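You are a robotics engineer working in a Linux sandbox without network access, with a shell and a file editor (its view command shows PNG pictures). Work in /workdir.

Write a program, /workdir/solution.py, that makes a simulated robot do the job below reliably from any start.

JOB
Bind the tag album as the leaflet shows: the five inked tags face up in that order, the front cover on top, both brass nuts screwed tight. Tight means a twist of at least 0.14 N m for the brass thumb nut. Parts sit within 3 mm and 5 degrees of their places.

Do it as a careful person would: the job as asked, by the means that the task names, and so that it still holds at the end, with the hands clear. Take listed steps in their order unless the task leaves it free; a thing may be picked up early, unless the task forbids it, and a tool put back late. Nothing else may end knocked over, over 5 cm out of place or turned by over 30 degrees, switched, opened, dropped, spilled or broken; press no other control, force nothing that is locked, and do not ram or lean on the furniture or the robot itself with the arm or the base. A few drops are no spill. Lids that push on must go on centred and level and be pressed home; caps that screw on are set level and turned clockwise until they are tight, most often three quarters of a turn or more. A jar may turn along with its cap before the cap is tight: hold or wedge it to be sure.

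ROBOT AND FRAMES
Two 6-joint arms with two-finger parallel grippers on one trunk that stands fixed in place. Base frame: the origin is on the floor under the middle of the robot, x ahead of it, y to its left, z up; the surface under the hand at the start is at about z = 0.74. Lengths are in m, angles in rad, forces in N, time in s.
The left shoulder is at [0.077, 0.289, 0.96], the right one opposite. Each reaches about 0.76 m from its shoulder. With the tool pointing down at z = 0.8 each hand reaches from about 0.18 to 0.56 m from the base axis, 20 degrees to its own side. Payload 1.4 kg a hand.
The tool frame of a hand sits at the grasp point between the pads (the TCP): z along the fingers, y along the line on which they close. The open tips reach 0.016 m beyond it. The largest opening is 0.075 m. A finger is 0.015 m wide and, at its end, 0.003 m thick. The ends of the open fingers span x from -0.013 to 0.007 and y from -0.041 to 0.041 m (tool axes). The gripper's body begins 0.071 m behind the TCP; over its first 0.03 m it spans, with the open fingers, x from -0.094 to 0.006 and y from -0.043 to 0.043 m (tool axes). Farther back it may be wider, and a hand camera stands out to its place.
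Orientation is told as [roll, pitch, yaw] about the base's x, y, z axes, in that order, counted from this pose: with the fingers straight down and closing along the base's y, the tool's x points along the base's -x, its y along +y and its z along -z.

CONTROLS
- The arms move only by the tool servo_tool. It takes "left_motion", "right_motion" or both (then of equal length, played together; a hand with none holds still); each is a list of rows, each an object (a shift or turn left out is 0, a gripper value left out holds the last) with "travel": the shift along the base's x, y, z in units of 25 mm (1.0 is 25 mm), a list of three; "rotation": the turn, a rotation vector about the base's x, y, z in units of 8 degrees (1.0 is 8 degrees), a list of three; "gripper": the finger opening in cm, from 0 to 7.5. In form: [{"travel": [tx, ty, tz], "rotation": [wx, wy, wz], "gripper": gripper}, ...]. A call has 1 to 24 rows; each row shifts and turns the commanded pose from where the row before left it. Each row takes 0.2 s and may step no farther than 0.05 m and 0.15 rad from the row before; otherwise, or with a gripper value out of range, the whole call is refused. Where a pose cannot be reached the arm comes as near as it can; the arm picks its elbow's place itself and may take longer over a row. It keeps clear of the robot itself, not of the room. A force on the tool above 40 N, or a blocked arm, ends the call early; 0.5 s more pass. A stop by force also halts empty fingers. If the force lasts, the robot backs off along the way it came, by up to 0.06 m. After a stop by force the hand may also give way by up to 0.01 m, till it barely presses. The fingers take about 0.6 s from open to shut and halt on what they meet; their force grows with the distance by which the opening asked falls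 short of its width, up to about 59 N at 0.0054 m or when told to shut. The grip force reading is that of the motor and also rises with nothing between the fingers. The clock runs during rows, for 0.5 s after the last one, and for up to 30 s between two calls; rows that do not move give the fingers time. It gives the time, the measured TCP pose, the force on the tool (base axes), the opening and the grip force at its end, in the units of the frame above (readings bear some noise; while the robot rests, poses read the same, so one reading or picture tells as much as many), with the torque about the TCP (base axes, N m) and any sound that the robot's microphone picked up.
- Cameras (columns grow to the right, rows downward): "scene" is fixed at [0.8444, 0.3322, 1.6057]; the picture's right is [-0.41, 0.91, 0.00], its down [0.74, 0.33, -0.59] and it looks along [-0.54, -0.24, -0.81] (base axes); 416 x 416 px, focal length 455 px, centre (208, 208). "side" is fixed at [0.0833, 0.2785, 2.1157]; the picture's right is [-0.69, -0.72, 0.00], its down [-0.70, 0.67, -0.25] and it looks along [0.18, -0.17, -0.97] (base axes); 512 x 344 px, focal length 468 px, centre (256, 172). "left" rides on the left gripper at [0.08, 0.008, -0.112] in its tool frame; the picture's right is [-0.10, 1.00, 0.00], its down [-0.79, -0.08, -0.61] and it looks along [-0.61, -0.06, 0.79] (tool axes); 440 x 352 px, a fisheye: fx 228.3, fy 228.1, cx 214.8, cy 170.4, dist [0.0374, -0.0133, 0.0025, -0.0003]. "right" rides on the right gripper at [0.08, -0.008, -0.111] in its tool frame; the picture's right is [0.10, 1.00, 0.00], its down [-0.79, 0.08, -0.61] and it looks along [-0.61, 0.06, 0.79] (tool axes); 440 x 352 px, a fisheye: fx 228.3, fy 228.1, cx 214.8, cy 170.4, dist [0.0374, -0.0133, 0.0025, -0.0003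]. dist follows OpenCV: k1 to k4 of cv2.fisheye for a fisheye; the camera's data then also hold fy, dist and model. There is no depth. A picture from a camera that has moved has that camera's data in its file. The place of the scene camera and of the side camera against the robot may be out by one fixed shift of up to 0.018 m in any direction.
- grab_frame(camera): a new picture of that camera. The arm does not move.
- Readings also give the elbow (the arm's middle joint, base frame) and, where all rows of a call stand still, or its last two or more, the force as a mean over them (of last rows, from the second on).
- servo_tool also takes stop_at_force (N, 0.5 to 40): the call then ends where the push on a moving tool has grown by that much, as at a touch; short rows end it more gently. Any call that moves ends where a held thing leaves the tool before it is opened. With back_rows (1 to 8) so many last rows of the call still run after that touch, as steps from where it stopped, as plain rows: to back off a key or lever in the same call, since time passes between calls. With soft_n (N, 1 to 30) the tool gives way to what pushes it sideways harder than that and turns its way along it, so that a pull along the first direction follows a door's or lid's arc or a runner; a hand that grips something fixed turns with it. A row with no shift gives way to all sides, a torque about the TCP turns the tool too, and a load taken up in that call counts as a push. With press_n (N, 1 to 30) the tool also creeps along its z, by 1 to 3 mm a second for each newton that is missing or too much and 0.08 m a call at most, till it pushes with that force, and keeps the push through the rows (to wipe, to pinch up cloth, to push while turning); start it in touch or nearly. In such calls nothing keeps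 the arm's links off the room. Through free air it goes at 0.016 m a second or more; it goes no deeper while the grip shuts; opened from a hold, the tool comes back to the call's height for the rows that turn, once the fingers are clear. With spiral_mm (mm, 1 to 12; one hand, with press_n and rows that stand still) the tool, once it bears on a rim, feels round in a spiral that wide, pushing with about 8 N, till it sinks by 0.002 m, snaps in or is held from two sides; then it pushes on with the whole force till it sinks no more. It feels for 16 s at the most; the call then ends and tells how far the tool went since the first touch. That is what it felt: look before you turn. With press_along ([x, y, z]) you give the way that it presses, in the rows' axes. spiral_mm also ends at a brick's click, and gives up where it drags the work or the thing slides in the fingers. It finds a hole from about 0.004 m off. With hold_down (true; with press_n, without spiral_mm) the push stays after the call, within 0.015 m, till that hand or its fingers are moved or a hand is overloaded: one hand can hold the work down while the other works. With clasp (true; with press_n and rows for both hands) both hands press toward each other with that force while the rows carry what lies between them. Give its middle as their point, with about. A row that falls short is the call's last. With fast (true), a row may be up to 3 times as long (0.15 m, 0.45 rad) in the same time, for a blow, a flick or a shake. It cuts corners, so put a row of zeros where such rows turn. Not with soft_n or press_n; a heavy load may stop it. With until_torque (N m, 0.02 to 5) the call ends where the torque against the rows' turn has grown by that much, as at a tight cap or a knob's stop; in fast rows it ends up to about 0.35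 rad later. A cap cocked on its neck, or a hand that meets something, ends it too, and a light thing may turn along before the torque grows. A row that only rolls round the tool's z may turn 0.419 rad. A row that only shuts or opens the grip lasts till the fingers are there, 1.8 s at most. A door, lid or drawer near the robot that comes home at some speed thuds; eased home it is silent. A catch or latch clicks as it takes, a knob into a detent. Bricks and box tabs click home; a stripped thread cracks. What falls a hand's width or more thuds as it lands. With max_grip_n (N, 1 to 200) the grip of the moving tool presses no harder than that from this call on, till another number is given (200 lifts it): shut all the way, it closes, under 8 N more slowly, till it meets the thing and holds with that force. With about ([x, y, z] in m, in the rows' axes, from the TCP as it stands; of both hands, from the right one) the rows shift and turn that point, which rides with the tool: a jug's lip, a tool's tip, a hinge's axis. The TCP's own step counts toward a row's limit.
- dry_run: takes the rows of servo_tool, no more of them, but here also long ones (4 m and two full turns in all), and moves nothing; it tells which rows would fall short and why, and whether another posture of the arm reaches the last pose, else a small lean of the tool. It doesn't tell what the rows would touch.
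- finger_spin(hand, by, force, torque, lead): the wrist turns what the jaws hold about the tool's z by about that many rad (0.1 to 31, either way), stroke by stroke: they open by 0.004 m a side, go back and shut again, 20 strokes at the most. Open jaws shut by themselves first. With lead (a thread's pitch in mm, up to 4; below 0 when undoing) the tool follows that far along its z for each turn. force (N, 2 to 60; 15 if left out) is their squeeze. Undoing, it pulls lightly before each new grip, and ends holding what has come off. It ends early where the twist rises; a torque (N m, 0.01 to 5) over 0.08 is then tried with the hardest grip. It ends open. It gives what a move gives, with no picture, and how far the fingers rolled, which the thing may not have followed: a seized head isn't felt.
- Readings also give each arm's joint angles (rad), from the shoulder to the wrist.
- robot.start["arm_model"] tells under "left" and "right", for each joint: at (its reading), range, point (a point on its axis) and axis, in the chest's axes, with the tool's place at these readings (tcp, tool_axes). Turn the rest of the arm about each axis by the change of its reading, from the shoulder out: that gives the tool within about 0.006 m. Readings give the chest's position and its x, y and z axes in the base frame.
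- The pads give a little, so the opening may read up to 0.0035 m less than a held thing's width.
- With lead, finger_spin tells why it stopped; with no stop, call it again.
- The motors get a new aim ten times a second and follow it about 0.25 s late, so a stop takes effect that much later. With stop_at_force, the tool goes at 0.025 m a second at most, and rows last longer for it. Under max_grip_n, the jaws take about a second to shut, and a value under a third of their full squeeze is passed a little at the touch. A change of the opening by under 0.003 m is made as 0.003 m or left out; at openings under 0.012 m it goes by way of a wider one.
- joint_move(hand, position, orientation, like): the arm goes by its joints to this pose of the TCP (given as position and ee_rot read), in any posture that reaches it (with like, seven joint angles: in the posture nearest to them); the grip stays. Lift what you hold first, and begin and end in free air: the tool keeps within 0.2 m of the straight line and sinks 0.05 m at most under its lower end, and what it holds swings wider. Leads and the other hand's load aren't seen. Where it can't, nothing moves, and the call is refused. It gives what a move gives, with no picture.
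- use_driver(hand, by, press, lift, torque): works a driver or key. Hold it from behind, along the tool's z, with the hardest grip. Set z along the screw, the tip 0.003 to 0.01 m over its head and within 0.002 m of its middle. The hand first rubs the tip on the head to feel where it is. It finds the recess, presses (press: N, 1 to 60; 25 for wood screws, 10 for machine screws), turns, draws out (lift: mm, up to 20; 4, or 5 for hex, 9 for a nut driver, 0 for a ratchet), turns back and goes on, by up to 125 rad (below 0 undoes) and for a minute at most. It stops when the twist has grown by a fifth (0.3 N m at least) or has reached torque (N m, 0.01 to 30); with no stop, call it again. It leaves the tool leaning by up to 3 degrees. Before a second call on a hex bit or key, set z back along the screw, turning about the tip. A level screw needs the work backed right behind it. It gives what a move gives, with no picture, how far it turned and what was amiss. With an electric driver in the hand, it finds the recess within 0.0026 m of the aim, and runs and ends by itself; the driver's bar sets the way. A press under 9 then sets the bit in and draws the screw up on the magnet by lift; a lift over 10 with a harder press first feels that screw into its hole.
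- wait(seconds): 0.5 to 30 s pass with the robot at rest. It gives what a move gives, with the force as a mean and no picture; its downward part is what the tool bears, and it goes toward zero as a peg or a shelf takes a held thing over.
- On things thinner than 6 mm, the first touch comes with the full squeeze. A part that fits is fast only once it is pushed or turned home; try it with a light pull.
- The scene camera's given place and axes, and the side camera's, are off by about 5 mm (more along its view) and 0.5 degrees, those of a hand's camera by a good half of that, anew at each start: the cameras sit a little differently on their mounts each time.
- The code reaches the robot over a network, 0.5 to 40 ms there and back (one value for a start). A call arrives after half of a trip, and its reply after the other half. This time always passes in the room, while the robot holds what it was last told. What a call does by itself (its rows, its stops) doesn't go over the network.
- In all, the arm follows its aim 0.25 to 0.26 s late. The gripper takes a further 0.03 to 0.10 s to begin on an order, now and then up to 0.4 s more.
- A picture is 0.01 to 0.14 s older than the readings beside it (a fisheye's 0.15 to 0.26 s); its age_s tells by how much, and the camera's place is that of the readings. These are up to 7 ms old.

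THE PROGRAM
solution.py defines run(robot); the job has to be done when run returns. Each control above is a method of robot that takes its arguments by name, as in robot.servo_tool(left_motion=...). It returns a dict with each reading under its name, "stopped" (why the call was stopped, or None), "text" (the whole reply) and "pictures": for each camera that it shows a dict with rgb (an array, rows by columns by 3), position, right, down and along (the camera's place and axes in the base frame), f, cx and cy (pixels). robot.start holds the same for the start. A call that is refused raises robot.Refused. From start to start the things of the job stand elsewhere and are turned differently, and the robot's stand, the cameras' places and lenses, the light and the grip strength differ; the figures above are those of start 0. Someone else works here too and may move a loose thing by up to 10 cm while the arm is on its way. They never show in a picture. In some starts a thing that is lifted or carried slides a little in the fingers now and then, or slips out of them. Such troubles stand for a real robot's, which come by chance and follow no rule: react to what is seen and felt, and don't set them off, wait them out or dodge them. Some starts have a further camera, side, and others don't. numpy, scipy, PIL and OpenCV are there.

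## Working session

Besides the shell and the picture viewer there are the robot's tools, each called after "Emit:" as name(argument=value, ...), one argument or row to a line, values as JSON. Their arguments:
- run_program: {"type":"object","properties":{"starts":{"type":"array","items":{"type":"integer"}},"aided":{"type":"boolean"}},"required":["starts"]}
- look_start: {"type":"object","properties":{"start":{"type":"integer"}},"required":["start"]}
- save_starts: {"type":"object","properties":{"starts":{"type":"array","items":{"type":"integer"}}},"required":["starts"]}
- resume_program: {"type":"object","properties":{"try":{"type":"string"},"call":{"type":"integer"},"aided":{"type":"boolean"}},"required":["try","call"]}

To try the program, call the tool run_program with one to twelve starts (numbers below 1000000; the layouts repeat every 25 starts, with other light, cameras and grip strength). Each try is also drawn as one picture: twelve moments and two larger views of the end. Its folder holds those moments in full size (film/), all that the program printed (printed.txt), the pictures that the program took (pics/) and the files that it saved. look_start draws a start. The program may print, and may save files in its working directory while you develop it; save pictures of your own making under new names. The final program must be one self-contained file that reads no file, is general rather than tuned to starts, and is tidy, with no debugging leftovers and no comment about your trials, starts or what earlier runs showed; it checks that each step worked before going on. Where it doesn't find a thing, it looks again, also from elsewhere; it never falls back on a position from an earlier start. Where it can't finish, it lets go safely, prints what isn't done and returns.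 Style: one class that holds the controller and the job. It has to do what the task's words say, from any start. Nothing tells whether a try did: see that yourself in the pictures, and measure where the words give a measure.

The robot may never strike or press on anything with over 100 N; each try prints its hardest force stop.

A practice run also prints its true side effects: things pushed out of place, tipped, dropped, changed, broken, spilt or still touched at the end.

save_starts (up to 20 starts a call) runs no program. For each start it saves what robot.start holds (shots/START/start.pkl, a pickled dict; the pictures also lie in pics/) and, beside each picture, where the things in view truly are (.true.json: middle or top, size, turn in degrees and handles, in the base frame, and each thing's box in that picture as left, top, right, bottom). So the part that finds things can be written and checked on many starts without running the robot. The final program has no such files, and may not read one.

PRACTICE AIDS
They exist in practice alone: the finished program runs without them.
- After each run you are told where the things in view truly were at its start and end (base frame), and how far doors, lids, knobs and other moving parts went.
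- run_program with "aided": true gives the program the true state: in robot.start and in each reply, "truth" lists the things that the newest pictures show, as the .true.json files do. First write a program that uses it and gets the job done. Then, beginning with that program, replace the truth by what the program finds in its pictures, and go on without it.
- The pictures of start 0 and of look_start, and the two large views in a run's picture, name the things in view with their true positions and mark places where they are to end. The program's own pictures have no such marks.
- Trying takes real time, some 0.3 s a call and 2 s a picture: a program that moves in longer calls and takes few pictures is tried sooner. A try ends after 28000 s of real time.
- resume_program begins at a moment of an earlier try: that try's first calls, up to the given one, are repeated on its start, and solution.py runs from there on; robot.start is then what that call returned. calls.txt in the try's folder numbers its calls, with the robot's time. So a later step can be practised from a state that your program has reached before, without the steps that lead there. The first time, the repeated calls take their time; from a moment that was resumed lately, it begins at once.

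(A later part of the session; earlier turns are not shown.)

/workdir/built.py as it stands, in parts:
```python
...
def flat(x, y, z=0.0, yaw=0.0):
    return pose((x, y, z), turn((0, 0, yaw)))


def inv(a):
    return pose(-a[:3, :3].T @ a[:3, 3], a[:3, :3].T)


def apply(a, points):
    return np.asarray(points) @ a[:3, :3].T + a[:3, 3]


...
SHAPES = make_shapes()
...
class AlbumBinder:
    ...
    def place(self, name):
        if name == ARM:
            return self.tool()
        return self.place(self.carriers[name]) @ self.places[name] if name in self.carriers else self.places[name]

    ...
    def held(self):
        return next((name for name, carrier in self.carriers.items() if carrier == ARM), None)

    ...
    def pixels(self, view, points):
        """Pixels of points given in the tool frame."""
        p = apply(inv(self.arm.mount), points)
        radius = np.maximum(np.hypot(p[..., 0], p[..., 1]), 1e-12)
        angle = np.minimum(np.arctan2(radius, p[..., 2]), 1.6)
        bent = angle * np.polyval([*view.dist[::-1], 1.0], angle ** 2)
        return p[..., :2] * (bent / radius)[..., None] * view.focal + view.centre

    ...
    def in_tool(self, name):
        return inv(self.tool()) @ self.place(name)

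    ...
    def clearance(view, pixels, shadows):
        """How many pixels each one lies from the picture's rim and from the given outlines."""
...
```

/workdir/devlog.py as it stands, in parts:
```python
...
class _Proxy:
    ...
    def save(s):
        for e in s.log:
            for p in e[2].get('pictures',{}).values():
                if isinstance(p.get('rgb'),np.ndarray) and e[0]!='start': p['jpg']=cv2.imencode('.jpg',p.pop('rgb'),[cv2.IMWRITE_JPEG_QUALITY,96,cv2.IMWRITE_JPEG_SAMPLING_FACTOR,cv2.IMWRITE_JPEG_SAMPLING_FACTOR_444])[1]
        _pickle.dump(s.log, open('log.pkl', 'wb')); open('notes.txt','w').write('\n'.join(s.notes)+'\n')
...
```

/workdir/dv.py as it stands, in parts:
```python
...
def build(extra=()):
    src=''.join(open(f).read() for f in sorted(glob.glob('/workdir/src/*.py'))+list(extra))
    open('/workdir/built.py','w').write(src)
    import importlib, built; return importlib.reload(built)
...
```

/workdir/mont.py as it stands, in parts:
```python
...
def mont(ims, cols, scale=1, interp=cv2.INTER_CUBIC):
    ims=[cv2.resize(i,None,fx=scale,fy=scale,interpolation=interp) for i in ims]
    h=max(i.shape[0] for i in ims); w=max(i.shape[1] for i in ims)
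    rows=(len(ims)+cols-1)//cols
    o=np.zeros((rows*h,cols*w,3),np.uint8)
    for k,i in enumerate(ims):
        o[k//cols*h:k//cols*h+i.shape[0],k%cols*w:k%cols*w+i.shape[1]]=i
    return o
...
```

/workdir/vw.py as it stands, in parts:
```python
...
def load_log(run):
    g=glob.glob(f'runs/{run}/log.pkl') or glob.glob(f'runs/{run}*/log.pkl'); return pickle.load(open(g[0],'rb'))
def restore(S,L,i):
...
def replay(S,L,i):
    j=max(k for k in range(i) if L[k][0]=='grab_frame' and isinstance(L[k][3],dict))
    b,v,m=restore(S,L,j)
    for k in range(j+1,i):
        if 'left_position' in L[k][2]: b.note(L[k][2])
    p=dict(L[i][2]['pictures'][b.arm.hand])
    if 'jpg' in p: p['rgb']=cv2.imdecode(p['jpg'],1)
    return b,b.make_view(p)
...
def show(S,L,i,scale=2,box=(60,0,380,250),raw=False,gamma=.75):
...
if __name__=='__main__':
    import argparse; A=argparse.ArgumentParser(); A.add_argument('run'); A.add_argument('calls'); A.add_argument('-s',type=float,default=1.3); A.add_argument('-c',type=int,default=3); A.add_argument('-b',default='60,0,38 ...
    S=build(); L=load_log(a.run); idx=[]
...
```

Emit:
run_program(
  starts=[0,1,2,3,5,7,9,13],
  aided=true,
)

```text
start 0: the program ran to its end; ended at 1300 s after 954 calls; force stops 0; side effects: none; picture: runs/024_start0/film.png
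truly, at the start (base frame, m): album back middle [0.459, -0.012, 0.755], turned 113.0 degrees; blue album tag middle [0.346, 0.252, 0.757], turned -86.0 degrees; green album tag middle [0.483, 0.263, 0.757], turned -86.0 degrees; yellow album tag middle [0.352, 0.167, 0.757], turned -86.0 degrees; orange album tag middle [0.339, 0.338, 0.757], turned -86.0 degrees; pink album tag middle [0.363, -0.149, 0.757], turned -101.0 degrees; album front cover middle [0.347, -0.234, 0.758], turned -101.0 degrees; brass thumb nut middle [0.49, -0.189, 0.754], turned 150.0 degrees; brass thumb nut middle [0.458, -0.246, 0.754], turned 79.0 degrees; album tag board middle [0.407, 0.257, 0.748], turned -86.0 degrees; album cover board middle [0.407, -0.246, 0.748], turned -101.0 degrees; album leaflet middle [0.725, 0.075, 0.873], turned -94.0 degrees
truly, at the end (base frame, m): album back middle [0.368, 0.016, 0.755], turned -54.0 degrees; blue album tag middle [0.215, 0.061, 0.741], turned -40.0 degrees; green album tag middle [0.368, 0.015, 0.747], turned -54.0 degrees; yellow album tag middle [0.368, 0.015, 0.749], turned -54.0 degrees; orange album tag middle [0.368, 0.016, 0.752], turned -54.0 degrees; pink album tag middle [0.368, 0.015, 0.754], turned -55.0 degrees; album front cover middle [0.368, 0.015, 0.758], turned -55.0 degrees; brass thumb nut middle [0.33, 0.01, 0.773], turned -174.0 degrees; brass thumb nut middle [0.457, -0.247, 0.754], turned 79.0 degrees; album tag board middle [0.407, 0.257, 0.748], turned -86.0 degrees; album cover board middle [0.409, -0.245, 0.748], turned -101.0 degrees
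Mishap: the blue tag does not go onto the posts.
Mishap: the left arm stopped early (stopped in row 9 (left hand): the held thing left the tool; the commanded pose is now the measured one).
Mishap: the right arm stopped early (out of reach).
Mishap: the right arm stopped early (out of reach).
Mishap: the right arm stopped early (out of reach).
Mishap: the right arm stopped early (out of reach).
Mishap: the right arm stopped early (out of reach).
Mishap: the right arm stopped early (out of reach).
Mishap: the right arm stopped early (out of reach).
Mishap: the pink tag does not go onto the posts.
Mishap: the album back is not where it was.
Mishap: the front cover does not go onto the posts.
Mishap: the front cover does not lie flat on the album.
Mishap: the front cover does not lie flat on the album.
Mishap: the front cover does not lie flat on the album.
Mishap: the first nut does not go onto the posts.
Mishap: the album back is no longer where it was.
Mishap: the album back is no longer where it was.
Mishap: the album back is no longer where it was.
Mishap: the hand does not come to rest at the first nut.
Mishap: the album back is no longer where it was.
Mishap: the album back is no longer where it was.
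Mishap: the album back is no longer where it was.
Mishap: the album back is no longer where it was.
Mishap: the hand does not come to rest at the album back.
Giving up: a step failed again and again.
Not done: first nut, second nut.
calls 955 pictures 428 cpu 101

start 1: the program ran to its end; ended at 1515 s after 1037 calls; force stops 0; side effects: none; picture: runs/024_start1/film.png
truly, at the start (base frame, m): album back middle [0.489, 0.073, 0.755], turned -8.0 degrees; blue album tag middle [0.488, 0.315, 0.757], turned -90.0 degrees; green album tag middle [0.626, 0.315, 0.757], turned -90.0 degrees; yellow album tag middle [0.488, 0.229, 0.757], turned -90.0 degrees; orange album tag middle [0.488, 0.401, 0.757], turned -90.0 degrees; pink album tag middle [0.491, -0.118, 0.757], turned -79.0 degrees; album front cover middle [0.508, -0.202, 0.758], turned -79.0 degrees; brass thumb nut middle [0.602, -0.102, 0.754], turned 101.0 degrees; brass thumb nut middle [0.616, -0.171, 0.754], turned 101.0 degrees; album tag board middle [0.55, 0.315, 0.748], turned -90.0 degrees; album cover board middle [0.569, -0.19, 0.748], turned -79.0 degrees
truly, at the end (base frame, m): album back middle [0.438, 0.106, 0.755], turned -130.0 degrees; blue album tag middle [0.438, 0.107, 0.747], turned -130.0 degrees; green album tag middle [0.438, 0.107, 0.749], turned -130.0 degrees; yellow album tag middle [0.438, 0.107, 0.752], turned -130.0 degrees; orange album tag middle [0.438, 0.107, 0.754], turned -130.0 degrees; pink album tag middle [0.439, 0.107, 0.757], turned -130.0 degrees; album front cover middle [0.439, 0.107, 0.76], turned -130.0 degrees; brass thumb nut middle [0.473, 0.101, 0.769], turned 35.0 degrees; brass thumb nut middle [0.424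, 0.142, 0.769], turned 61.0 degrees; album tag board middle [0.55, 0.315, 0.748], turned -90.0 degrees
Mishap: the pink tag does not lie flat on the album.
Mishap: the pink tag does not go onto the posts.
Mishap: the second nut does not go onto the posts.
Mishap: the second nut does not go onto the posts.
Mishap: the second nut does not go onto the posts.
The album is bound and both nuts are tight.
calls 1038 pictures 457 cpu 65

start 2: the program ran to its end; ended at 486 s after 294 calls; force stops 0; side effects: none; picture: runs/024_start2/film.png
truly, at the start (base frame, m): album back middle [0.394, 0.023, 0.755], turned -46.0 degrees; blue album tag middle [0.36, 0.294, 0.757], turned -103.0 degrees; green album tag middle [0.495, 0.263, 0.757], turned -103.0 degrees; yellow album tag middle [0.341, 0.21, 0.757], turned -103.0 degrees; orange album tag middle [0.379, 0.378, 0.757], turned -103.0 degrees; pink album tag middle [0.359, -0.132, 0.757], turned -97.0 degrees; album front cover middle [0.348, -0.217, 0.758], turned -97.0 degrees; brass thumb nut middle [0.469, -0.152, 0.754], turned 83.0 degrees; brass thumb nut middle [0.46, -0.222, 0.754], turned 83.0 degrees; album cover board middle [0.409, -0.225, 0.748], turned -97.0 degrees; album tag board middle [0.421, 0.28, 0.748], turned -103.0 degrees
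truly, at the end (base frame, m): album back middle [0.327, -0.001, 0.755], turned -88.0 degrees; blue album tag middle [0.298, 0.077, 0.744], turned 140.0 degrees; green album tag middle [0.495, 0.263, 0.757], turned -103.0 degrees; yellow album tag middle [0.341, 0.21, 0.757], turned -103.0 degrees; orange album tag middle [0.379, 0.378, 0.757], turned -103.0 degrees; pink album tag middle [0.359, -0.132, 0.757], turned -97.0 degrees; album front cover middle [0.348, -0.217, 0.758], turned -97.0 degrees; brass thumb nut middle [0.469, -0.152, 0.754], turned 83.0 degrees; brass thumb nut middle [0.46, -0.222, 0.754], turned 83.0 degrees; album tag board middle [0.421, 0.28, 0.748], turned -103.0 degrees; album cover board middle [0.409, -0.225, 0.748], turned -97.0 degrees
Mishap: the blue tag does not lie flat on the album.
Mishap: the fingers missed the blue tag.
Mishap: the fingers missed the blue tag.
Mishap: the fingers missed the blue tag.
Mishap: the fingers missed the blue tag.
Mishap: the fingers missed the blue tag.
Mishap: the blue tag is no longer where it was.
Mishap: the blue tag is no longer where it was.
Mishap: the blue tag is nowhere to be seen.
Mishap: the blue tag is nowhere to be seen.
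Giving up: a step failed again and again.
Not done: blue tag, green tag, yellow tag, orange tag, pink tag, front cover, first nut, second nut.
calls 295 pictures 127 cpu 42

start 3: the program ran to its end; ended at 494 s after 365 calls; force stops 0; side effects: page yellow is still touched; page orange is still touched; picture: runs/024_start3/film.png
truly, at the start (base frame, m): album back middle [0.485, 0.03, 0.755], turned -139.0 degrees; blue album tag middle [0.35, 0.269, 0.757], turned -92.0 degrees; green album tag middle [0.488, 0.263, 0.757], turned -92.0 degrees; yellow album tag middle [0.346, 0.183, 0.757], turned -92.0 degrees; orange album tag middle [0.353, 0.355, 0.757], turned -92.0 degrees; pink album tag middle [0.365, -0.101, 0.757], turned -96.0 degrees; album front cover middle [0.355, -0.186, 0.758], turned -96.0 degrees; brass thumb nut middle [0.475, -0.119, 0.754], turned 84.0 degrees; brass thumb nut middle [0.468, -0.188, 0.754], turned 84.0 degrees; album tag board middle [0.412, 0.267, 0.748], turned -92.0 degrees; album cover board middle [0.417, -0.193, 0.748], turned -96.0 degrees; album leaflet middle [0.736, 0.136, 0.873], turned -96.0 degrees
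truly, at the end (base frame, m): album back middle [0.358, 0.05, 0.755], turned -88.0 degrees; blue album tag middle [0.358, 0.051, 0.747], turned -88.0 degrees; green album tag middle [0.357, 0.051, 0.75], turned -88.0 degrees; yellow album tag middle [0.196, -0.046, 0.838], turned -135.0 degrees; orange album tag middle [0.198, -0.048, 0.845], turned -140.0 degrees; pink album tag middle [0.365, -0.101, 0.757], turned -96.0 degrees; album front cover middle [0.355, -0.186, 0.758], turned -96.0 degrees; brass thumb nut middle [0.475, -0.119, 0.754], turned 84.0 degrees; brass thumb nut middle [0.468, -0.188, 0.754], turned 84.0 degrees; album cover board middle [0.417, -0.193, 0.748], turned -96.0 degrees; album tag board middle [0.412, 0.267, 0.748], turned -92.0 degrees
Mishap: the green tag does not go onto the posts.
Mishap: the orange tag does not lie flat on the album.
Mishap: the orange tag is no longer where it was.
Mishap: the fingers missed the orange tag.
Mishap: the left arm stopped early (out of reach).
Mishap: the left arm stopped early (out of reach).
Mishap: the left arm stopped early (out of reach).
Mishap: the left arm stopped early (out of reach).
Mishap: it found no way there; nothing moved.
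Mishap: it found no way there; nothing moved.
Mishap: it found no way there; nothing moved.
Giving up: a step failed again and again.
Mishap: it found no way there; nothing moved.
Mishap: it found no way there; nothing moved.
Mishap: it found no way there; nothing moved.
Mishap: it found no way there; nothing moved.
Mishap: it found no way there; nothing moved.
Mishap: it found no way there; nothing moved.
Mishap: it found no way there; nothing moved.
Mishap: it found no way there; nothing moved.
Mishap: it found no way there; nothing moved.
Mishap: it found no way there; nothing moved.
Traceback (most recent call last):
  File "solution.py", line 1172, in run
    self.persist(self.add_leaf, name)
    ~~~~~~~~~~~~^^^^^^^^^^^^^^^^^^^^^
  File "solution.py", line 1210, in persist
    s.say('==',step.__name__,*a); return AlbumBinder.persist(s,step,*a)
                                         ~~~~~~~~~~~~~~~~~~~^^^^^^^^^^^
  File "solution.py", line 1164, in persist
    raise RuntimeError("a step failed again and again")
RuntimeError: a step failed again and again

During handling of the above exception, another exception occurred:

Traceback (most recent call last):
  File "solution.py", line 1226, in guarded
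    try: job(p)
         ~~~^^^
  File "solution.py", line 1231, in <lambda>
    guarded(robot,lambda p:Dev(p).run())
                           ~~~~~~~~~~^^
  File "solution.py", line 1178, in run
    self.persist(self.back_off, False)
    ~~~~~~~~~~~~^^^^^^^^^^^^^^^^^^^^^^
  File "solution.py", line 1210, in persist
    s.say('==',step.__name__,*a); return AlbumBinder.persist(s,step,*a)
                                         ~~~~~~~~~~~~~~~~~~~^^^^^^^^^^^
  File "solution.py", line 1164, in persist
    raise RuntimeError("a step failed again and again")
RuntimeError: a step failed again and again
calls 353 pictures 159 cpu 40

start 5: the program ran to its end; ended at 783 s after 422 calls; force stops 0; side effects: none; picture: runs/024_start5/film.png
truly, at the start (base frame, m): album back middle [0.394, -0.055, 0.755], turned -101.0 degrees; blue album tag middle [0.348, 0.189, 0.757], turned -79.0 degrees; green album tag middle [0.483, 0.217, 0.757], turned -79.0 degrees; yellow album tag middle [0.365, 0.105, 0.757], turned -79.0 degrees; orange album tag middle [0.331, 0.274, 0.757], turned -79.0 degrees; pink album tag middle [0.37, -0.242, 0.757], turned -97.0 degrees; album front cover middle [0.36, -0.327, 0.758], turned -97.0 degrees; brass thumb nut middle [0.481, -0.261, 0.754], turned 83.0 degrees; brass thumb nut middle [0.483, -0.315, 0.754], turned 160.0 degrees; album tag board middle [0.408, 0.202, 0.748], turned -79.0 degrees; album cover board middle [0.422, -0.335, 0.748], turned -97.0 degrees; album leaflet middle [0.696, -0.079, 0.873], turned -85.0 degrees
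truly, at the end (base frame, m): album back middle [0.395, -0.054, 0.755], turned -102.0 degrees; blue album tag middle [0.403, -0.016, 0.757], turned -102.0 degrees; green album tag middle [0.483, 0.217, 0.757], turned -79.0 degrees; yellow album tag middle [0.365, 0.105, 0.757], turned -79.0 degrees; orange album tag middle [0.331, 0.274, 0.757], turned -79.0 degrees; pink album tag middle [0.37, -0.242, 0.757], turned -97.0 degrees; album front cover middle [0.36, -0.327, 0.758], turned -97.0 degrees; brass thumb nut middle [0.481, -0.261, 0.754], turned 83.0 degrees; brass thumb nut middle [0.483, -0.315, 0.754], turned 160.0 degrees; album cover board middle [0.422, -0.335, 0.748], turned -97.0 degrees; album tag board middle [0.408, 0.202, 0.748], turned -79.0 degrees
Mishap: the blue tag does not go onto the posts.
Mishap: the left arm stopped early (stopped in row 10 (left hand): the held thing left the tool; the commanded pose is now the measured one).
Mishap: the blue tag did not come up with the fingers.
Mishap: the blue tag is no longer where it was.
Mishap: the blue tag is no longer where it was.
Mishap: the blue tag is no longer where it was.
Mishap: the blue tag is no longer where it was.
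Mishap: the blue tag is no longer where it was.
Mishap: the blue tag is no longer where it was.
Mishap: the blue tag is no longer where it was.
Giving up: a step failed again and again.
Not done: blue tag, green tag, yellow tag, orange tag, pink tag, front cover, first nut, second nut.
calls 423 pictures 190 cpu 98

start 7: the program ran to its end; ended at 509 s after 347 calls; force stops 0; side effects: none; picture: runs/024_start7/film.png
truly, at the start (base frame, m): album back middle [0.495, -0.047, 0.755], turned 106.0 degrees; blue album tag middle [0.509, 0.211, 0.757], turned -89.0 degrees; green album tag middle [0.647, 0.213, 0.757], turned -89.0 degrees; yellow album tag middle [0.51, 0.125, 0.757], turned -89.0 degrees; orange album tag middle [0.507, 0.297, 0.757], turned -89.0 degrees; pink album tag middle [0.523, -0.247, 0.757], turned -87.0 degrees; album front cover middle [0.526, -0.333, 0.758], turned -87.0 degrees; brass thumb nut middle [0.635, -0.248, 0.754], turned 93.0 degrees; brass thumb nut middle [0.638, -0.318, 0.754], turned 93.0 degrees; album cover board middle [0.588, -0.33, 0.748], turned -87.0 degrees
truly, at the end (base frame, m): album back middle [0.427, -0.068, 0.755], turned -91.0 degrees; blue album tag middle [0.426, -0.068, 0.747], turned -91.0 degrees; green album tag middle [0.426, -0.068, 0.75], turned -91.0 degrees; yellow album tag middle [0.426, -0.068, 0.752], turned -91.0 degrees; orange album tag middle [0.423, -0.082, 0.754], turned -91.0 degrees; pink album tag middle [0.523, -0.247, 0.757], turned -87.0 degrees; album front cover middle [0.526, -0.333, 0.758], turned -87.0 degrees; brass thumb nut middle [0.635, -0.248, 0.754], turned 93.0 degrees; brass thumb nut middle [0.638, -0.318, 0.754],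 turned 93.0 degrees; album cover board middle [0.588, -0.33, 0.748], turned -87.0 degrees; album tag board middle [0.571, 0.212, 0.748], turned -89.0 degrees
Mishap: the orange tag does not lie flat on the album.
Mishap: the fingers missed the orange tag.
Mishap: the right arm stopped early (stopped in row 3 (right hand): the held thing left the tool; the commanded pose is now the measured one).
Mishap: the fingers missed the orange tag.
Mishap: the fingers missed the orange tag.
Mishap: the fingers missed the orange tag.
Mishap: the fingers missed the orange tag.
Mishap: the fingers missed the orange tag.
Mishap: the fingers missed the orange tag.
Mishap: the fingers missed the orange tag.
Giving up: a step failed again and again.
Not done: orange tag, pink tag, front cover, first nut, second nut.
calls 348 pictures 148 cpu 29

start 9: the program ran to its end; ended at 790 s after 435 calls; force stops 0; side effects: none; picture: runs/024_start9/film.png
truly, at the start (base frame, m): album back middle [0.548, 0.065, 0.755], turned 122.0 degrees; blue album tag middle [0.457, 0.311, 0.757], turned -86.0 degrees; green album tag middle [0.595, 0.32, 0.757], turned -86.0 degrees; yellow album tag middle [0.463, 0.225, 0.757], turned -86.0 degrees; orange album tag middle [0.451, 0.397, 0.757], turned -86.0 degrees; pink album tag middle [0.468, -0.114, 0.757], turned -108.0 degrees; album front cover middle [0.441, -0.195, 0.758], turned -108.0 degrees; brass thumb nut middle [0.572, -0.154, 0.754], turned 72.0 degrees; brass thumb nut middle [0.551, -0.221, 0.754], turned 72.0 degrees; album tag board middle [0.519, 0.315, 0.748], turned -86.0 degrees; album cover board middle [0.5, -0.215, 0.748], turned -108.0 degrees
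truly, at the end (base frame, m): album back middle [0.375, 0.032, 0.755], turned -88.0 degrees; blue album tag middle [0.374, 0.032, 0.761], turned -88.0 degrees; green album tag middle [0.595, 0.32, 0.757], turned -86.0 degrees; yellow album tag middle [0.463, 0.225, 0.757], turned -86.0 degrees; orange album tag middle [0.451, 0.397, 0.757], turned -86.0 degrees; pink album tag middle [0.468, -0.114, 0.757], turned -108.0 degrees; album front cover middle [0.441, -0.195, 0.758], turned -108.0 degrees; brass thumb nut middle [0.572, -0.154, 0.754], turned 72.0 degrees; brass thumb nut middle [0.551, -0.221, 0.754], turned 72.0 degrees; album tag board middle [0.519, 0.315, 0.748], turned -86.0 degrees; album cover board middle [0.5, -0.215, 0.748], turned -108.0 degrees
Mishap: the blue tag does not lie flat on the album.
Mishap: the blue tag is no longer where it was.
Mishap: the blue tag is no longer where it was.
Mishap: the blue tag is no longer where it was.
Mishap: the blue tag is no longer where it was.
Mishap: the blue tag is no longer where it was.
Mishap: the blue tag is no longer where it was.
Mishap: the blue tag is no longer where it was.
Mishap: the blue tag is no longer where it was.
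Mishap: the blue tag is no longer where it was.
Giving up: a step failed again and again.
Not done: blue tag, green tag, yellow tag, orange tag, pink tag, front cover, first nut, second nut.
calls 436 pictures 196 cpu 109

start 13: the program ran to its end; ended at 400 s after 254 calls; force stops 0; side effects: none; picture: runs/024_start13/film.png
truly, at the start (base frame, m): album back middle [0.465, -0.056, 0.755], turned 58.0 degrees; blue album tag middle [0.401, 0.201, 0.757], turned -107.0 degrees; green album tag middle [0.533, 0.161, 0.757], turned -107.0 degrees; yellow album tag middle [0.376, 0.118, 0.757], turned -107.0 degrees; orange album tag middle [0.426, 0.283, 0.757], turned -107.0 degrees; pink album tag middle [0.439, -0.218, 0.757], turned -100.0 degrees; album front cover middle [0.423, -0.303, 0.758], turned -100.0 degrees; brass thumb nut middle [0.562, -0.264, 0.754], turned 156.0 degrees; brass thumb nut middle [0.535, -0.313, 0.754], turned 80.0 degrees; album cover board middle [0.484, -0.314, 0.748], turned -100.0 degrees; album tag board middle [0.46, 0.183, 0.748], turned -107.0 degrees
truly, at the end (base frame, m): album back middle [0.355, -0.022, 0.755], turned -85.0 degrees; blue album tag middle [0.355, -0.02, 0.76], turned -85.0 degrees; green album tag middle [0.533, 0.161, 0.757], turned -107.0 degrees; yellow album tag middle [0.376, 0.118, 0.757], turned -107.0 degrees; orange album tag middle [0.426, 0.283, 0.757], turned -107.0 degrees; pink album tag middle [0.439, -0.218, 0.757], turned -100.0 degrees; album front cover middle [0.423, -0.303, 0.758], turned -100.0 degrees; brass thumb nut middle [0.562, -0.264, 0.754], turned 156.0 degrees; brass thumb nut middle [0.535, -0.313, 0.754], turned 80.0 degrees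; album cover board middle [0.484, -0.314, 0.748], turned -100.0 degrees; album tag board middle [0.46, 0.183, 0.748], turned -107.0 degrees
Mishap: the blue tag does not lie flat on the album.
Mishap: the blue tag does not lie flat on the album.
Mishap: the fingers missed the blue tag.
Mishap: the fingers missed the blue tag.
Mishap: the fingers missed the blue tag.
Mishap: the blue tag is not where it was.
Mishap: the blue tag is not where it was.
Mishap: the blue tag is not where it was.
Mishap: the fingers missed the blue tag.
Mishap: the hand does not come to rest at the blue tag.
Giving up: a step failed again and again.
Not done: blue tag, green tag, yellow tag, orange tag, pink tag, front cover, first nut, second nut.
calls 255 pictures 105 cpu 28
```

```bash
cd /workdir; for s in 0 2 5 9 13; do echo "--- $s"; grep -v " try \|signs" runs/024_start$s/notes.txt | awk '/grip blue/{f=1} f{print; n++} n>13{exit}' | cut -c1-130; done
```

```text
--- 0
69 132s l grip blue tag 0.0536 7.1
82 145s l settle 0 1.56 [-0.1 -0.9 -0.2 -0.7  4.9 -2.7]
84 147s l settle 1 0.92 [ -0.2  -0.4  -0.3   4.9   4.3 -13.4]
84 147s l lower 0 [ 1.4 -1.6  4.6  1.4 -0.7  5.4] 0.0
86 149s l lower 1 [-0.1  0.2 -0.9 -0.1  1.5 -0.1] 0.6
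88 151s l lower 2 [-0.2  0.3 -5.1 -0.4  1.3  0.1] 2.8
90 153s l lower 3 [-0.2  0.2 -7.5 -0.6  0.9 -0.3] 3.8
91 156s l MISHAP the blue tag does not go onto the posts
101 169s l settle 0 1.76 [-0.9 -0.5  0.3 -1.1  3.2 -0.2]
103 171s l settle 1 0.96 [-0.4 -0.3  0.3 -0.5 -0.2  5.4]
103 171s l lower 0 [ 1.9 -1.   4.2  1.9 -1.3  4.7] 0.0
105 173s l lower 1 [0.2 0.2 0.5 0.2 0.1 0.4] 0.1
107 175s l lower 2 [-0.6  0.5 -0.6 -0.6  0.4  0. ] 0.5
109 177s l lower 3 [-1.8  2.6 -7.1 -1.8  2.2 -7.1] 0.6
--- 2
60 99s l grip blue tag 0.0534 7.5
73 112s l settle 0 2.87 [-1.8  1.5 -1.7  9.8  7.4  2. ]
75 114s l settle 1 0.95 [-0.1 -0.5 -0.4  2.6  1.5  0.5]
75 114s l lower 0 [ 1.6 -1.1  4.8  1.6 -1.1  5.5] 0.0
77 116s l lower 1 [-1.   1.9 -3.2 -1.   2.2 -3.2] 0.5
79 118s l lower 2 [-1.1  2.1 -3.9 -1.1  2.5 -3.7] 0.7
81 120s l lower 3 [-1.1  2.1 -4.8 -1.2  2.6 -3.7] 1.1
83 121s l lower 4 [-1.2  2.  -4.7 -1.2  2.5 -3.5] 1.0
85 123s l lower 5 [-1.1  2.1 -4.8 -1.1  2.6 -3.7] 1.0
87 126s l lower 6 [-0.8  2.1 -5.3 -0.8  2.6 -4.3] 1.0
93 131s l MISHAP the blue tag does not lie flat on the album
99 145s r leaf grip 0 0.35 0.0064
105 153s r settle 0 2.43 [-5.1  2.4  2.6  7.4  7.3  9.1]
107 155s r settle 1 0.56 [-2.4  0.1  0.1 -0.9 -8.7 -5.6]
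--- 5
52 102s l grip blue tag 0.0535 8.0
63 113s l settle 0 2.32 [ 0.1 -1.7  1.  -2.7 -3.1 -1.9]
65 115s l settle 1 4.51 [-1.3  2.   0.6 15.5  1.5  1. ]
67 116s l settle 2 1.52 [-0.2  0.4  0.8  9.3 -2.   2.5]
69 118s l settle 3 1.75 [ 1.  -1.1  1.   4.6 -6.1  2. ]
71 120s l settle 4 0.43 [ 0.2 -0.2  0.8  9.1 -1.9  1.8]
71 120s l lower 0 [ 1.3 -1.   3.6  1.3 -1.1  4.2] 0.0
73 122s l lower 1 [ 0.9 -0.3  1.2  0.9 -0.5  2.1] 0.5
75 124s l lower 2 [ 0.9 -0.3  1.3  0.9 -0.5  2.3] 0.6
77 126s l lower 3 [ 1.1 -0.2  1.1  1.1 -0.4  2.2] 1.1
79 128s l lower 4 [ 1.2 -0.3  1.   1.2 -0.5  2.1] 1.2
81 130s l lower 5 [ 1.2 -0.3  1.1  1.2 -0.6  2.2] 1.2
83 133s l lower 6 [ 1.3 -0.3  1.1  1.3 -0.6  2.2] 1.3
86 137s l MISHAP the blue tag does not go onto the posts
--- 9
61 110s l grip blue tag 0.0535 6.0
74 122s l settle 0 1.73 [-0.9  0.2  0.6  2.1 -3.2 -5.2]
76 124s l settle 1 2.54 [  1.   -1.5   1.1  -5.7  -9.7 -10.8]
78 125s l settle 2 1.62 [ -0.7   0.    1.1  -0.6  -2.4 -11.1]
80 127s l settle 3 0.87 [ 0.   0.   1.1 -3.  -5.7  5.6]
80 127s l lower 0 [ 1.6 -1.4  3.7  1.6 -1.8  3.9] 0.0
82 129s l lower 1 [-0.5  0.8 -2.7 -0.5  0.5 -3.5] 0.2
84 131s l lower 2 [-0.6  0.9 -2.9 -0.6  0.7 -3.7] 0.2
86 133s l lower 3 [-0.8  1.1 -4.8 -0.8  0.9 -4.4] 0.7
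88 135s l lower 4 [-0.5  1.2 -5.2 -0.5  1.  -4.8] 0.7
90 137s l lower 5 [-0.6  1.1 -5.1 -0.6  1.  -4.4] 0.8
92 139s l lower 6 [-0.7  1.1 -4.8 -0.7  0.8 -4.3] 1.1
98 144s l MISHAP the blue tag does not lie flat on the album
112 164s l MISHAP the blue tag is no longer where it was
--- 13
67 134s l grip blue tag 0.0536 7.3
78 146s l settle 0 3.37 [-2.3 -0.5 -0.4 -1.1  0.1 -7.5]
80 148s l settle 1 2.07 [-1.3 -0.  -0.3 -2.7 -8.8  9.4]
82 150s l settle 2 0.8 [ -0.3  -0.4   0.   -1.9 -11.8 -13.3]
82 150s l lower 0 [ 1.1 -1.8  5.   1.1 -0.9  4.7] 0.0
84 152s l lower 1 [-0.2  1.  -3.  -0.2  2.  -3.9] 0.6
86 154s l lower 2 [-0.4  2.  -6.2 -0.4  3.  -7. ] 0.9
90 158s l MISHAP the blue tag does not lie flat on the album
96 172s r leaf grip 0 0.35 0.0064
102 180s r settle 0 2.38 [-1.1  3.6  0.4 37.2 -4.2  0.8]
104 182s r settle 1 1.4 [-5.   1.3  0.3 13.6  2.3  7.1]
106 184s r settle 2 1.04 [-2.4  0.9  0.8 12.2 -8.5 -0.4]
107 187s r grip blue tag 0.0518 7.1
119 202s r settle 0 2.52 [-1.3  0.5  0.3  2.2 10.   2.3]
```

```bash
cd /workdir && cat > vm.py <<'EOF'
"""vm.py run:call,call run:call ... montage over several runs"""
from vw import *; import argparse
A=argparse.ArgumentParser(); A.add_argument('specs',nargs='+'); A.add_argument('-s',type=float,default=1.6); A.add_argument('-c',type=int,default=4); A.add_argument('-b',default='120,20,320,220'); A.add_argument('-r',action='store_true'); a=A.parse_args()
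S=build(); ims=[]
for sp in a.specs:
    run,calls=sp.split(':'); L=load_log(run)
    for t in calls.split(','):
        lo,hi=(t.split('-')*2)[:2]
        for i in range(int(lo),min(int(hi)+1,len(L))):
            if L[i][0]=='grab_frame' and isinstance(L[i][3],dict):
                im=show(S,L,i,a.s,[int(x) for x in a.b.split(',')],a.r); cv2.putText(im,run.split('start')[1],(4,40),0,.6,(255,255,255),2); ims.append(im)
save('v/a.png',mont(ims,a.c))
EOF
python vm.py 024_start2:75,87,89-93 024_start9:80,92,94-98 024_start13:82,86,88-90 024_start5:71,73,83 024_start0:90
```

```text
(no output)
```

View /workdir/v/a.png

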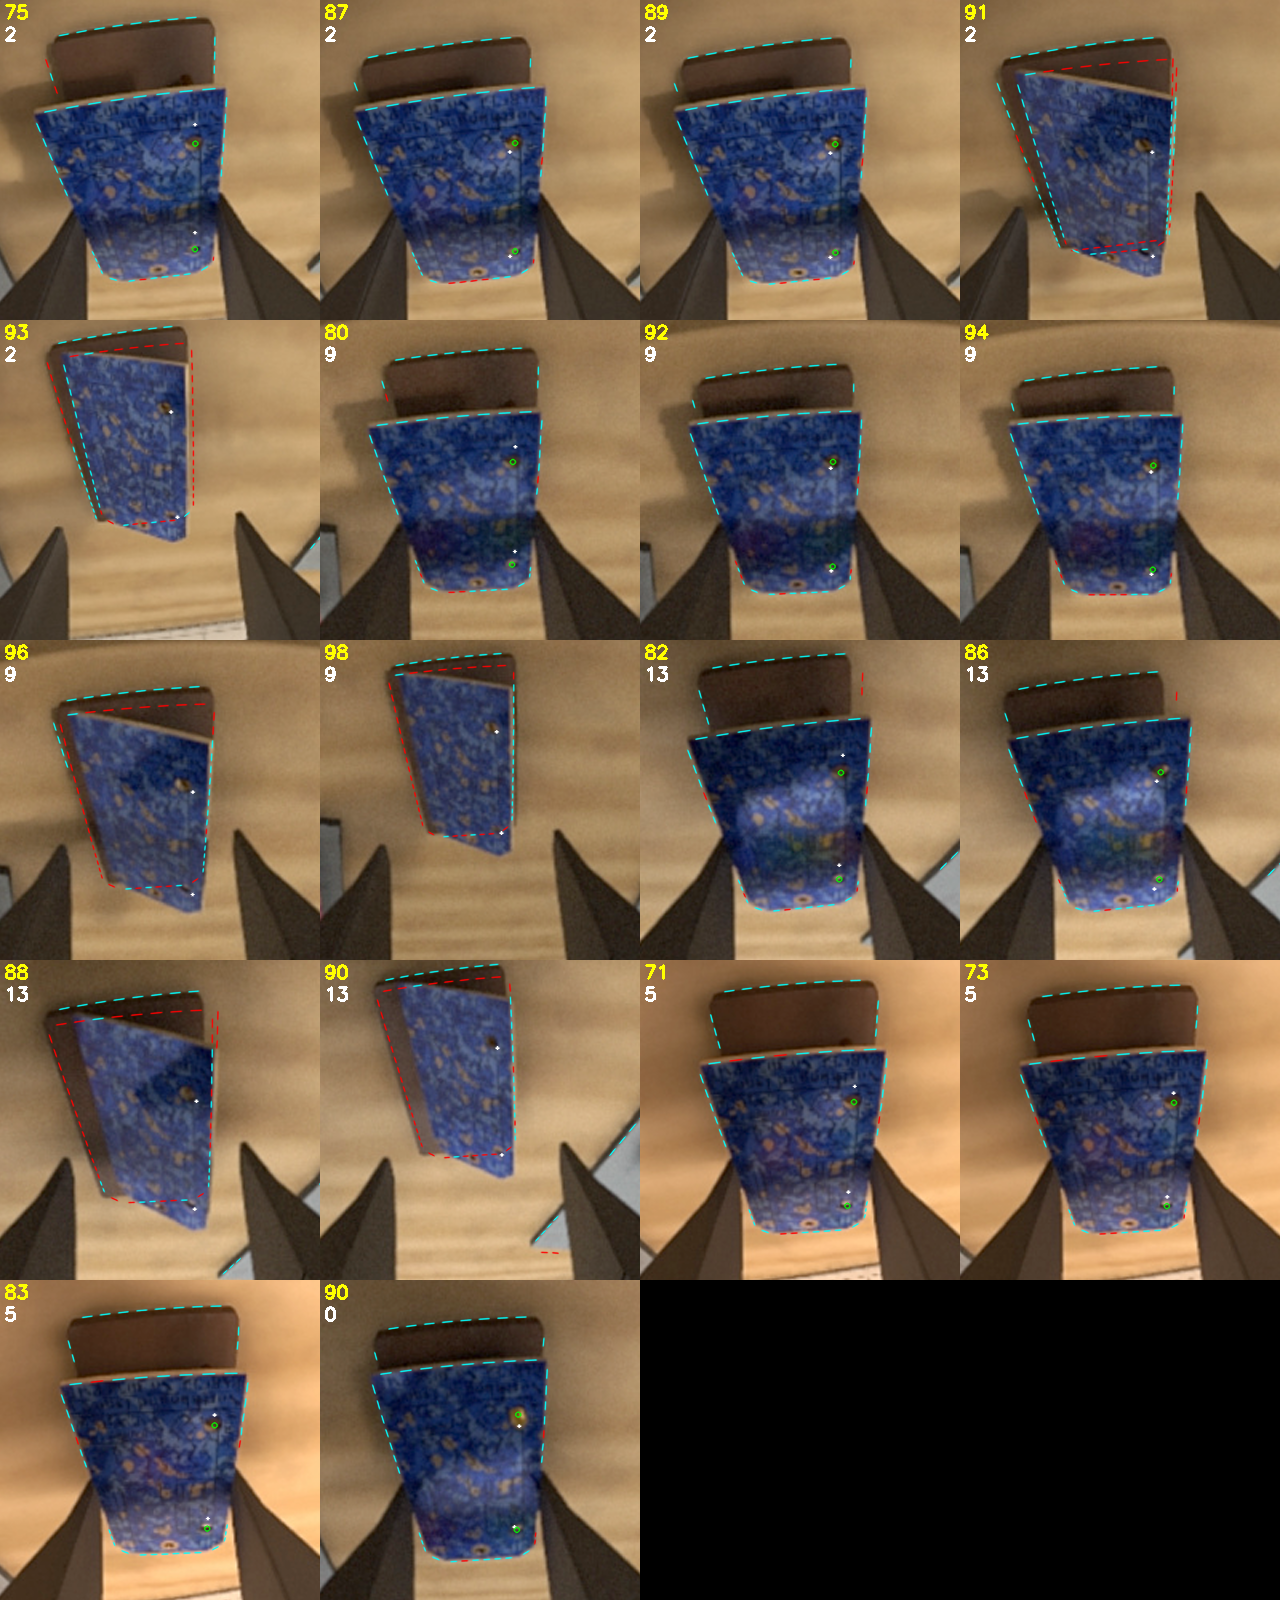

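```bash
cd /workdir && grep -v " try \|signs" runs/024_start2/notes.txt | head -12 | cut -c1-100; cat > t3.py <<'EOF'
from vw import *
S=build(); ims=[]
for run in ('024_start2','024_start9','024_start13','024_start1'):
    L=load_log(run); best=[]
    for i,e in enumerate(L[:70]):
        if e[0]=='grab_frame' and isinstance(e[3],dict) and S.BACK in e[3]['state']['places']:
            b,v,m=restore(S,L,i)
            for p in S.POSTS:
                P=S.apply(b.in_tool(S.BACK),[*p,.018]); u=b.pixels(v,P); d=np.linalg.norm(P-b.arm.mount[:3,3])
                if b.clearance(v,u[None],v.gripper)[0]>8: best.append((d,i,u,v.image*np.median(b.arm.woods,axis=0)/128))
    best.sort(key=lambda x:x[0])
    for d,i,u,im in best[:4]:
        x,y=u.astype(int); c=np.clip(im[y-22:y+22,x-22:x+22],0,255); c=cv2.resize((255*(c/255)**.7).astype(np.uint8),None,fx=7,fy=7,interpolation=cv2.INTER_CUBIC); cv2.putText(c,'%d %.3f'%(i,d),(4,18),0,.6,(255,255,0),2); ims.append(c)
save('v/a.png',mont(ims,4))
EOF
python t3.py
```

```text
0 0s r == use left
1 3s l == survey right
6 16s r lost front cover 0.33 9
8 19s r lost second nut 0.38 24
14 33s r == survey left
27 59s l == add_leaf blue tag
29 61s l shift 1 0.15 -2.220446049250313e-16 [-0.  0.]
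35 67s l settle 0 0.6 [ 1.1 -0.   0.8  1.8 -1.4  1.4]
36 69s l grip album back 0.0031 58.8
51 87s l leaf grip 0 0.35 0.0064
57 95s l settle 0 1.02 [ 1.3  0.3  1.4 -4.6 -6.5  3. ]
59 96s l settle 1 0.52 [-0.6  0.5  0.6 -6.7 -0.8  3.9]
```

View /workdir/v/a.png

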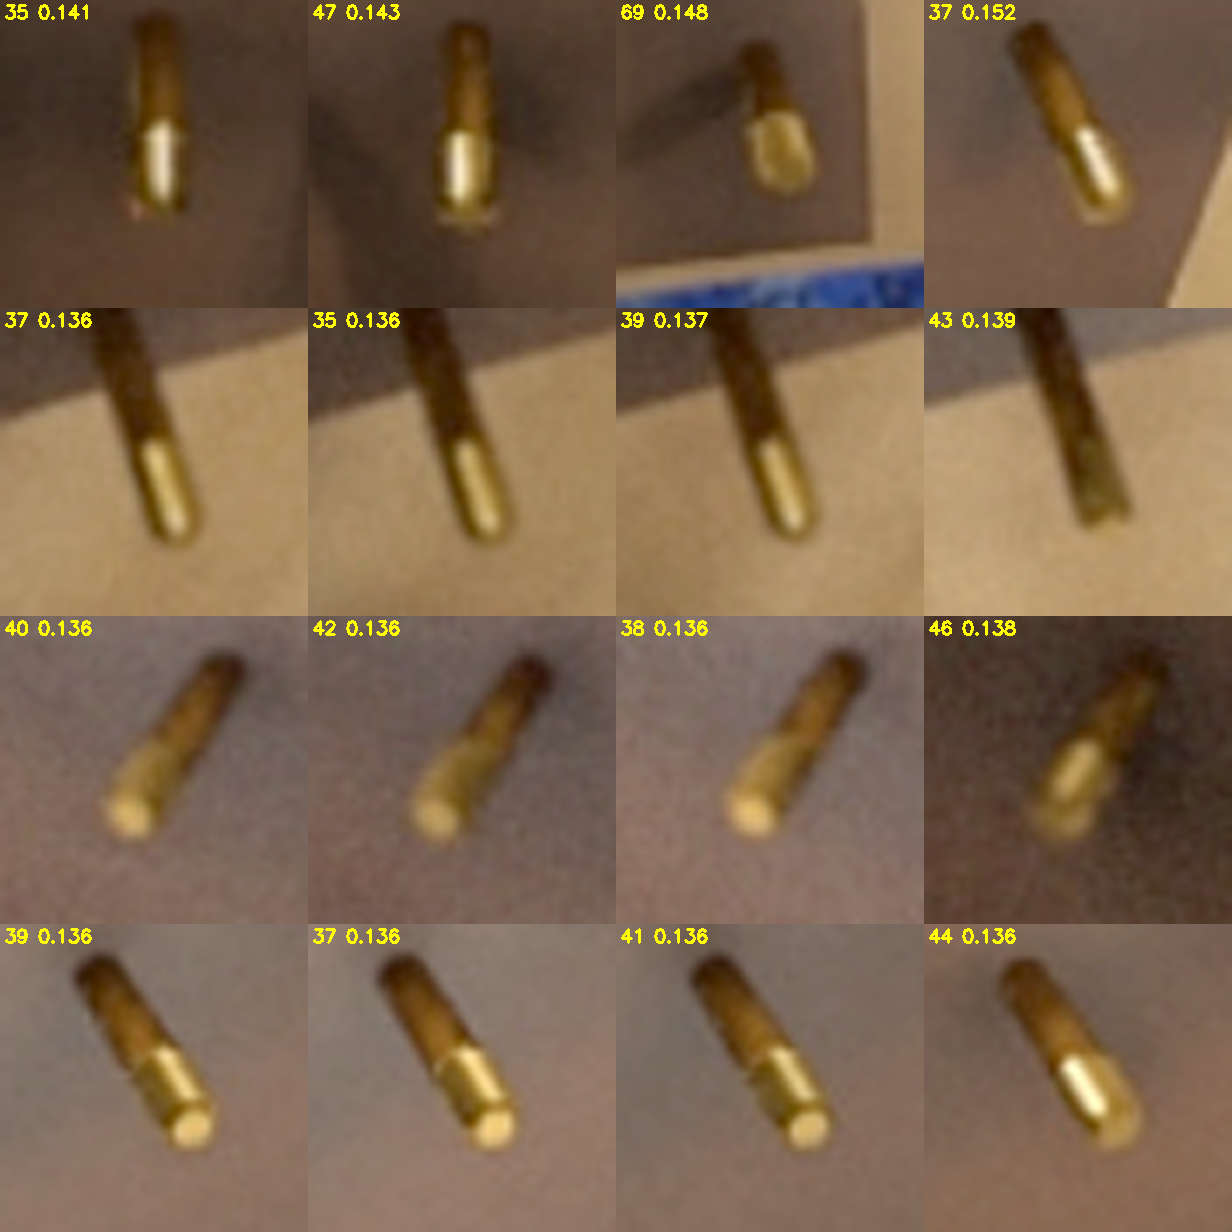

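```bash
cd /workdir && cat > t4.py <<'EOF'
from vw import *
S=build(); L=load_log('024_start13')
for i in (82,86):
    for t in L[i][2]['truth']: print(i,t)
EOF
python t4.py | cut -c1-330 | head -12
```

```text
82 {'name': 'album back', 'centre': [0.354, -0.045, 0.755], 'size': [0.058, 0.114, 0.031], 'yaw': -84.0, 'tilt': 0, 'foot_top_z': [0.74, 0.771]}
82 {'name': 'blue album tag', 'centre': [0.354, -0.044, 0.784], 'size': [0.054, 0.108, 0.002], 'yaw': -84.0, 'tilt': 1, 'foot_top_z': [0.782, 0.786]}
82 {'name': 'green album tag', 'centre': [0.533, 0.161, 0.757], 'size': [0.054, 0.108, 0.002], 'yaw': -107.0, 'tilt': 0, 'foot_top_z': [0.756, 0.758]}
82 {'name': 'yellow album tag', 'centre': [0.376, 0.118, 0.757], 'size': [0.054, 0.108, 0.002], 'yaw': -107.0, 'tilt': 0, 'foot_top_z': [0.756, 0.758]}
82 {'name': 'orange album tag', 'centre': [0.426, 0.283, 0.757], 'size': [0.054, 0.108, 0.002], 'yaw': -107.0, 'tilt': 0, 'foot_top_z': [0.756, 0.758]}
82 {'name': 'pink album tag', 'centre': [0.439, -0.218, 0.757], 'size': [0.054, 0.108, 0.002], 'yaw': -100.0, 'tilt': 0, 'foot_top_z': [0.756, 0.758]}
82 {'name': 'album front cover', 'centre': [0.423, -0.303, 0.758], 'size': [0.058, 0.114, 0.005], 'yaw': -100.0, 'tilt': 0, 'foot_top_z': [0.756, 0.761]}
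82 {'name': 'brass thumb nut', 'centre': [0.562, -0.264, 0.754], 'size': [0.02, 0.02, 0.012], 'yaw': 156.0, 'tilt': 0, 'foot_top_z': [0.748, 0.76]}
82 {'name': 'brass thumb nut', 'centre': [0.535, -0.313, 0.754], 'size': [0.02, 0.02, 0.012], 'yaw': 80.0, 'tilt': 0, 'foot_top_z': [0.748, 0.76]}
82 {'name': 'album tag board', 'centre': [0.46, 0.183, 0.748], 'size': [0.26, 0.26, 0.016], 'yaw': -107.0, 'tilt': 0, 'foot_top_z': [0.74, 0.756]}
82 {'name': 'album cover board', 'centre': [0.484, -0.314, 0.748], 'size': [0.26, 0.26, 0.016], 'yaw': -100.0, 'tilt': 0, 'foot_top_z': [0.74, 0.756]}
82 {'name': 'album leaflet', 'centre': [0.791, -0.054, 0.873], 'size': [0.42, 0.193, 0.265], 'yaw': -79.0, 'tilt': 0, 'foot_top_z': [0.74, 1.005]}
```

```bash
cd /workdir && cat > t4.py <<'EOF'
"""estimate against truth of the held part relative to the album, at the start of each lowering"""
from vw import *; import re
S=build()
def truth(e,n,near=None):
    c=[t for t in e[2].get('truth',[]) if NAMES.get(t['name'])==n or ('nut' in n and 'nut' in t['name'])]
    if not c: return None
    t=max(c,key=lambda t:t['centre'][2]) if near is None else min(c,key=lambda t:np.linalg.norm(np.array(t['centre'])-near)); z=t['centre'][2]+(.006 if 'nut' in n else S.SHAPES[n].thickness/2)
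    return S.flat(*t['centre'][:2],.7458 if n==S.BACK else z,np.radians(t['yaw']+90))
R=[]
for run in sorted(sum((glob.glob('runs/%s*'%a) for a in sys.argv[1:]),[])):
    run=run[5:]; L=load_log(run); out=[]
    for l in open(f'runs/{run}/notes.txt'):
        if ' lower 0' in l:
            i=int(l.split()[0]); b,v,m=restore(S,L,i); n=b.held()
            T,B=truth(L[i],n,b.place(n)[:3,3]),truth(L[i],S.BACK)
            if T is None or B is None: continue
            est=S.inv(b.place(S.BACK))@b.place(n); tr=S.inv(B)@T
            d=(est[:3,3]-tr[:3,3])*1000; R.append((n,*d))
            out.append('%d %s[%.1f %.1f %.1f]'%(i,n[:2]+b.arm.hand[0].upper(),*d))
    print(run,' '.join(out))
for n in dict.fromkeys(r[0] for r in R):
    X=np.array([r[1:] for r in R if r[0]==n]); print(n,len(X),'mean',X.mean(0),'sd',X.std(0))
EOF
python t4.py 023 024 | cut -c1-400
```

```text
023_start0 83 blL[-0.1 0.3 -0.4] 119 grL[1.2 0.1 -2.4] 137 grL[0.3 -0.5 -1.9] 149 grL[0.8 0.8 -3.0] 175 grL[0.8 1.4 -2.0] 187 grL[0.2 1.0 -2.1] 197 grL[-0.0 0.8 -1.9] 231 yeL[-0.4 0.3 -0.8] 243 yeL[0.0 1.3 -0.2] 253 yeL[-1.0 0.7 -1.0] 287 orL[-0.1 -0.2 -0.4] 321 piR[0.6 0.4 -0.5] 357 frR[-0.0 0.4 -0.6] 369 frR[0.5 -0.2 -0.9] 405 frR[-0.3 -0.2 -0.2] 419 frR[-0.1 -3.8 -1.0] 433 frR[-0.3 -0.6 -1.4] 4
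023_start13 85 blL[-0.2 -0.4 -1.1] 97 blL[0.2 0.7 0.1] 135 grL[0.2 -0.2 -1.7] 147 grL[-0.3 0.3 -0.1] 157 grL[-1.7 0.1 1.0] 196 grL[0.7 1.3 -1.9] 228 yeL[-0.4 -0.6 -0.9] 248 yeL[1.3 0.6 -1.5] 262 yeL[0.2 0.6 -1.3] 278 yeL[-0.1 1.4 -0.8] 290 yeL[-0.5 1.8 -0.7] 304 yeL[-1.1 1.2 -4.0] 366 yeL[0.6 0.4 -1.0] 384 yeL[0.4 1.4 -1.0] 418 orL[1.8 -0.3 -1.5] 430 orL[-0.1 -0.1 -1.1] 444 orL[-0.3 0.9 -1.0] 458 
023_start5 54 blL[0.5 0.2 -0.8] 90 grL[1.0 -0.6 -2.4] 106 grL[0.6 0.6 -2.4] 134 yeL[3.0 0.5 -2.9]
023_start7 93 blL[0.2 -0.1 0.2] 127 grL[0.7 -0.6 -1.7] 159 yeL[-0.4 0.3 -0.9] 195 orL[0.1 0.2 -0.4] 231 piR[0.3 -0.8 -0.9] 263 frR[0.3 -0.2 -0.9] 297 fiR[-0.9 -0.4 -0.9]
024_start0 84 blL[-1.4 -1.2 0.3] 103 blL[-1.2 -0.1 0.6] 137 grL[-0.4 -1.0 -1.1] 174 yeL[0.8 -0.6 -4.1] 288 yeR[-0.7 0.3 2.2] 325 orL[1.3 -1.2 -2.3] 369 piR[1.5 1.0 -3.3] 404 piR[-1.7 0.3 1.3] 441 frR[1.0 -0.3 -3.0] 476 frR[0.1 -0.2 -0.1] 516 frR[-0.5 -0.2 0.2] 561 frR[-0.1 -0.5 -0.3] 609 frR[-0.4 -0.6 1.1] 646 fiR[1.6 1.3 2.7]
024_start1 79 blL[-0.9 0.6 0.8] 116 grL[-0.3 0.7 -0.4] 159 yeL[0.3 0.0 -0.7] 198 orL[1.2 -0.3 -2.9] 246 piR[2.2 1.3 -6.6] 299 piL[0.7 -1.1 -3.4] 326 piL[-1.2 0.4 1.1] 371 frR[-0.6 -0.7 -0.4] 405 fiR[-0.5 -1.4 -0.7] 698 seR[-2.7 -4.4 1.6] 725 seR[-2.2 -3.5 0.5] 752 seR[-1.1 -3.4 -0.1] 785 seR[0.1 -1.1 -0.6]
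024_start13 82 blL[1.2 -2.3 -7.0] 123 blR[-2.8 1.7 -1.1]
024_start2 75 blL[1.6 0.9 -4.6]
024_start3 82 blL[-1.5 -0.0 1.0] 119 grL[0.0 -0.1 -2.3] 148 grL[0.5 -0.4 -1.6] 187 yeL[0.3 -0.3 -1.8] 224 orL[1.2 -1.4 -2.6]
024_start5 71 blL[-2.1 0.4 2.2] 96 blL[-1.8 0.7 2.1]
024_start7 96 blL[-0.7 0.4 0.5] 134 grL[0.2 0.3 0.1] 177 yeL[0.0 -0.3 -1.3] 212 orL[1.5 -0.6 -5.9]
024_start9 80 blL[0.6 0.5 -4.1]
blue tag 16 mean [-0.53  0.14 -0.7 ] sd [1.2  0.88 2.43]
green tag 18 mean [ 0.24  0.21 -1.55] sd [0.65 0.69 1.02]
yellow tag 18 mean [ 0.12  0.52 -1.26] sd [0.92 0.7  1.36]
orange tag 20 mean [ 0.02  0.36 -0.93] sd [0.89 0.83 1.54]
pink tag 14 mean [ 0.33 -0.04 -1.41] sd [0.99 0.66 1.9 ]
front cover 22 mean [ 0.49 -0.25 -0.71] sd [1.26 0.95 0.78]
first nut 3 mean [ 0.07 -0.16  0.35] sd [1.08 1.11 1.63]
second nut 4 mean [-1.46 -3.12  0.35] sd [1.1  1.2  0.82]
```

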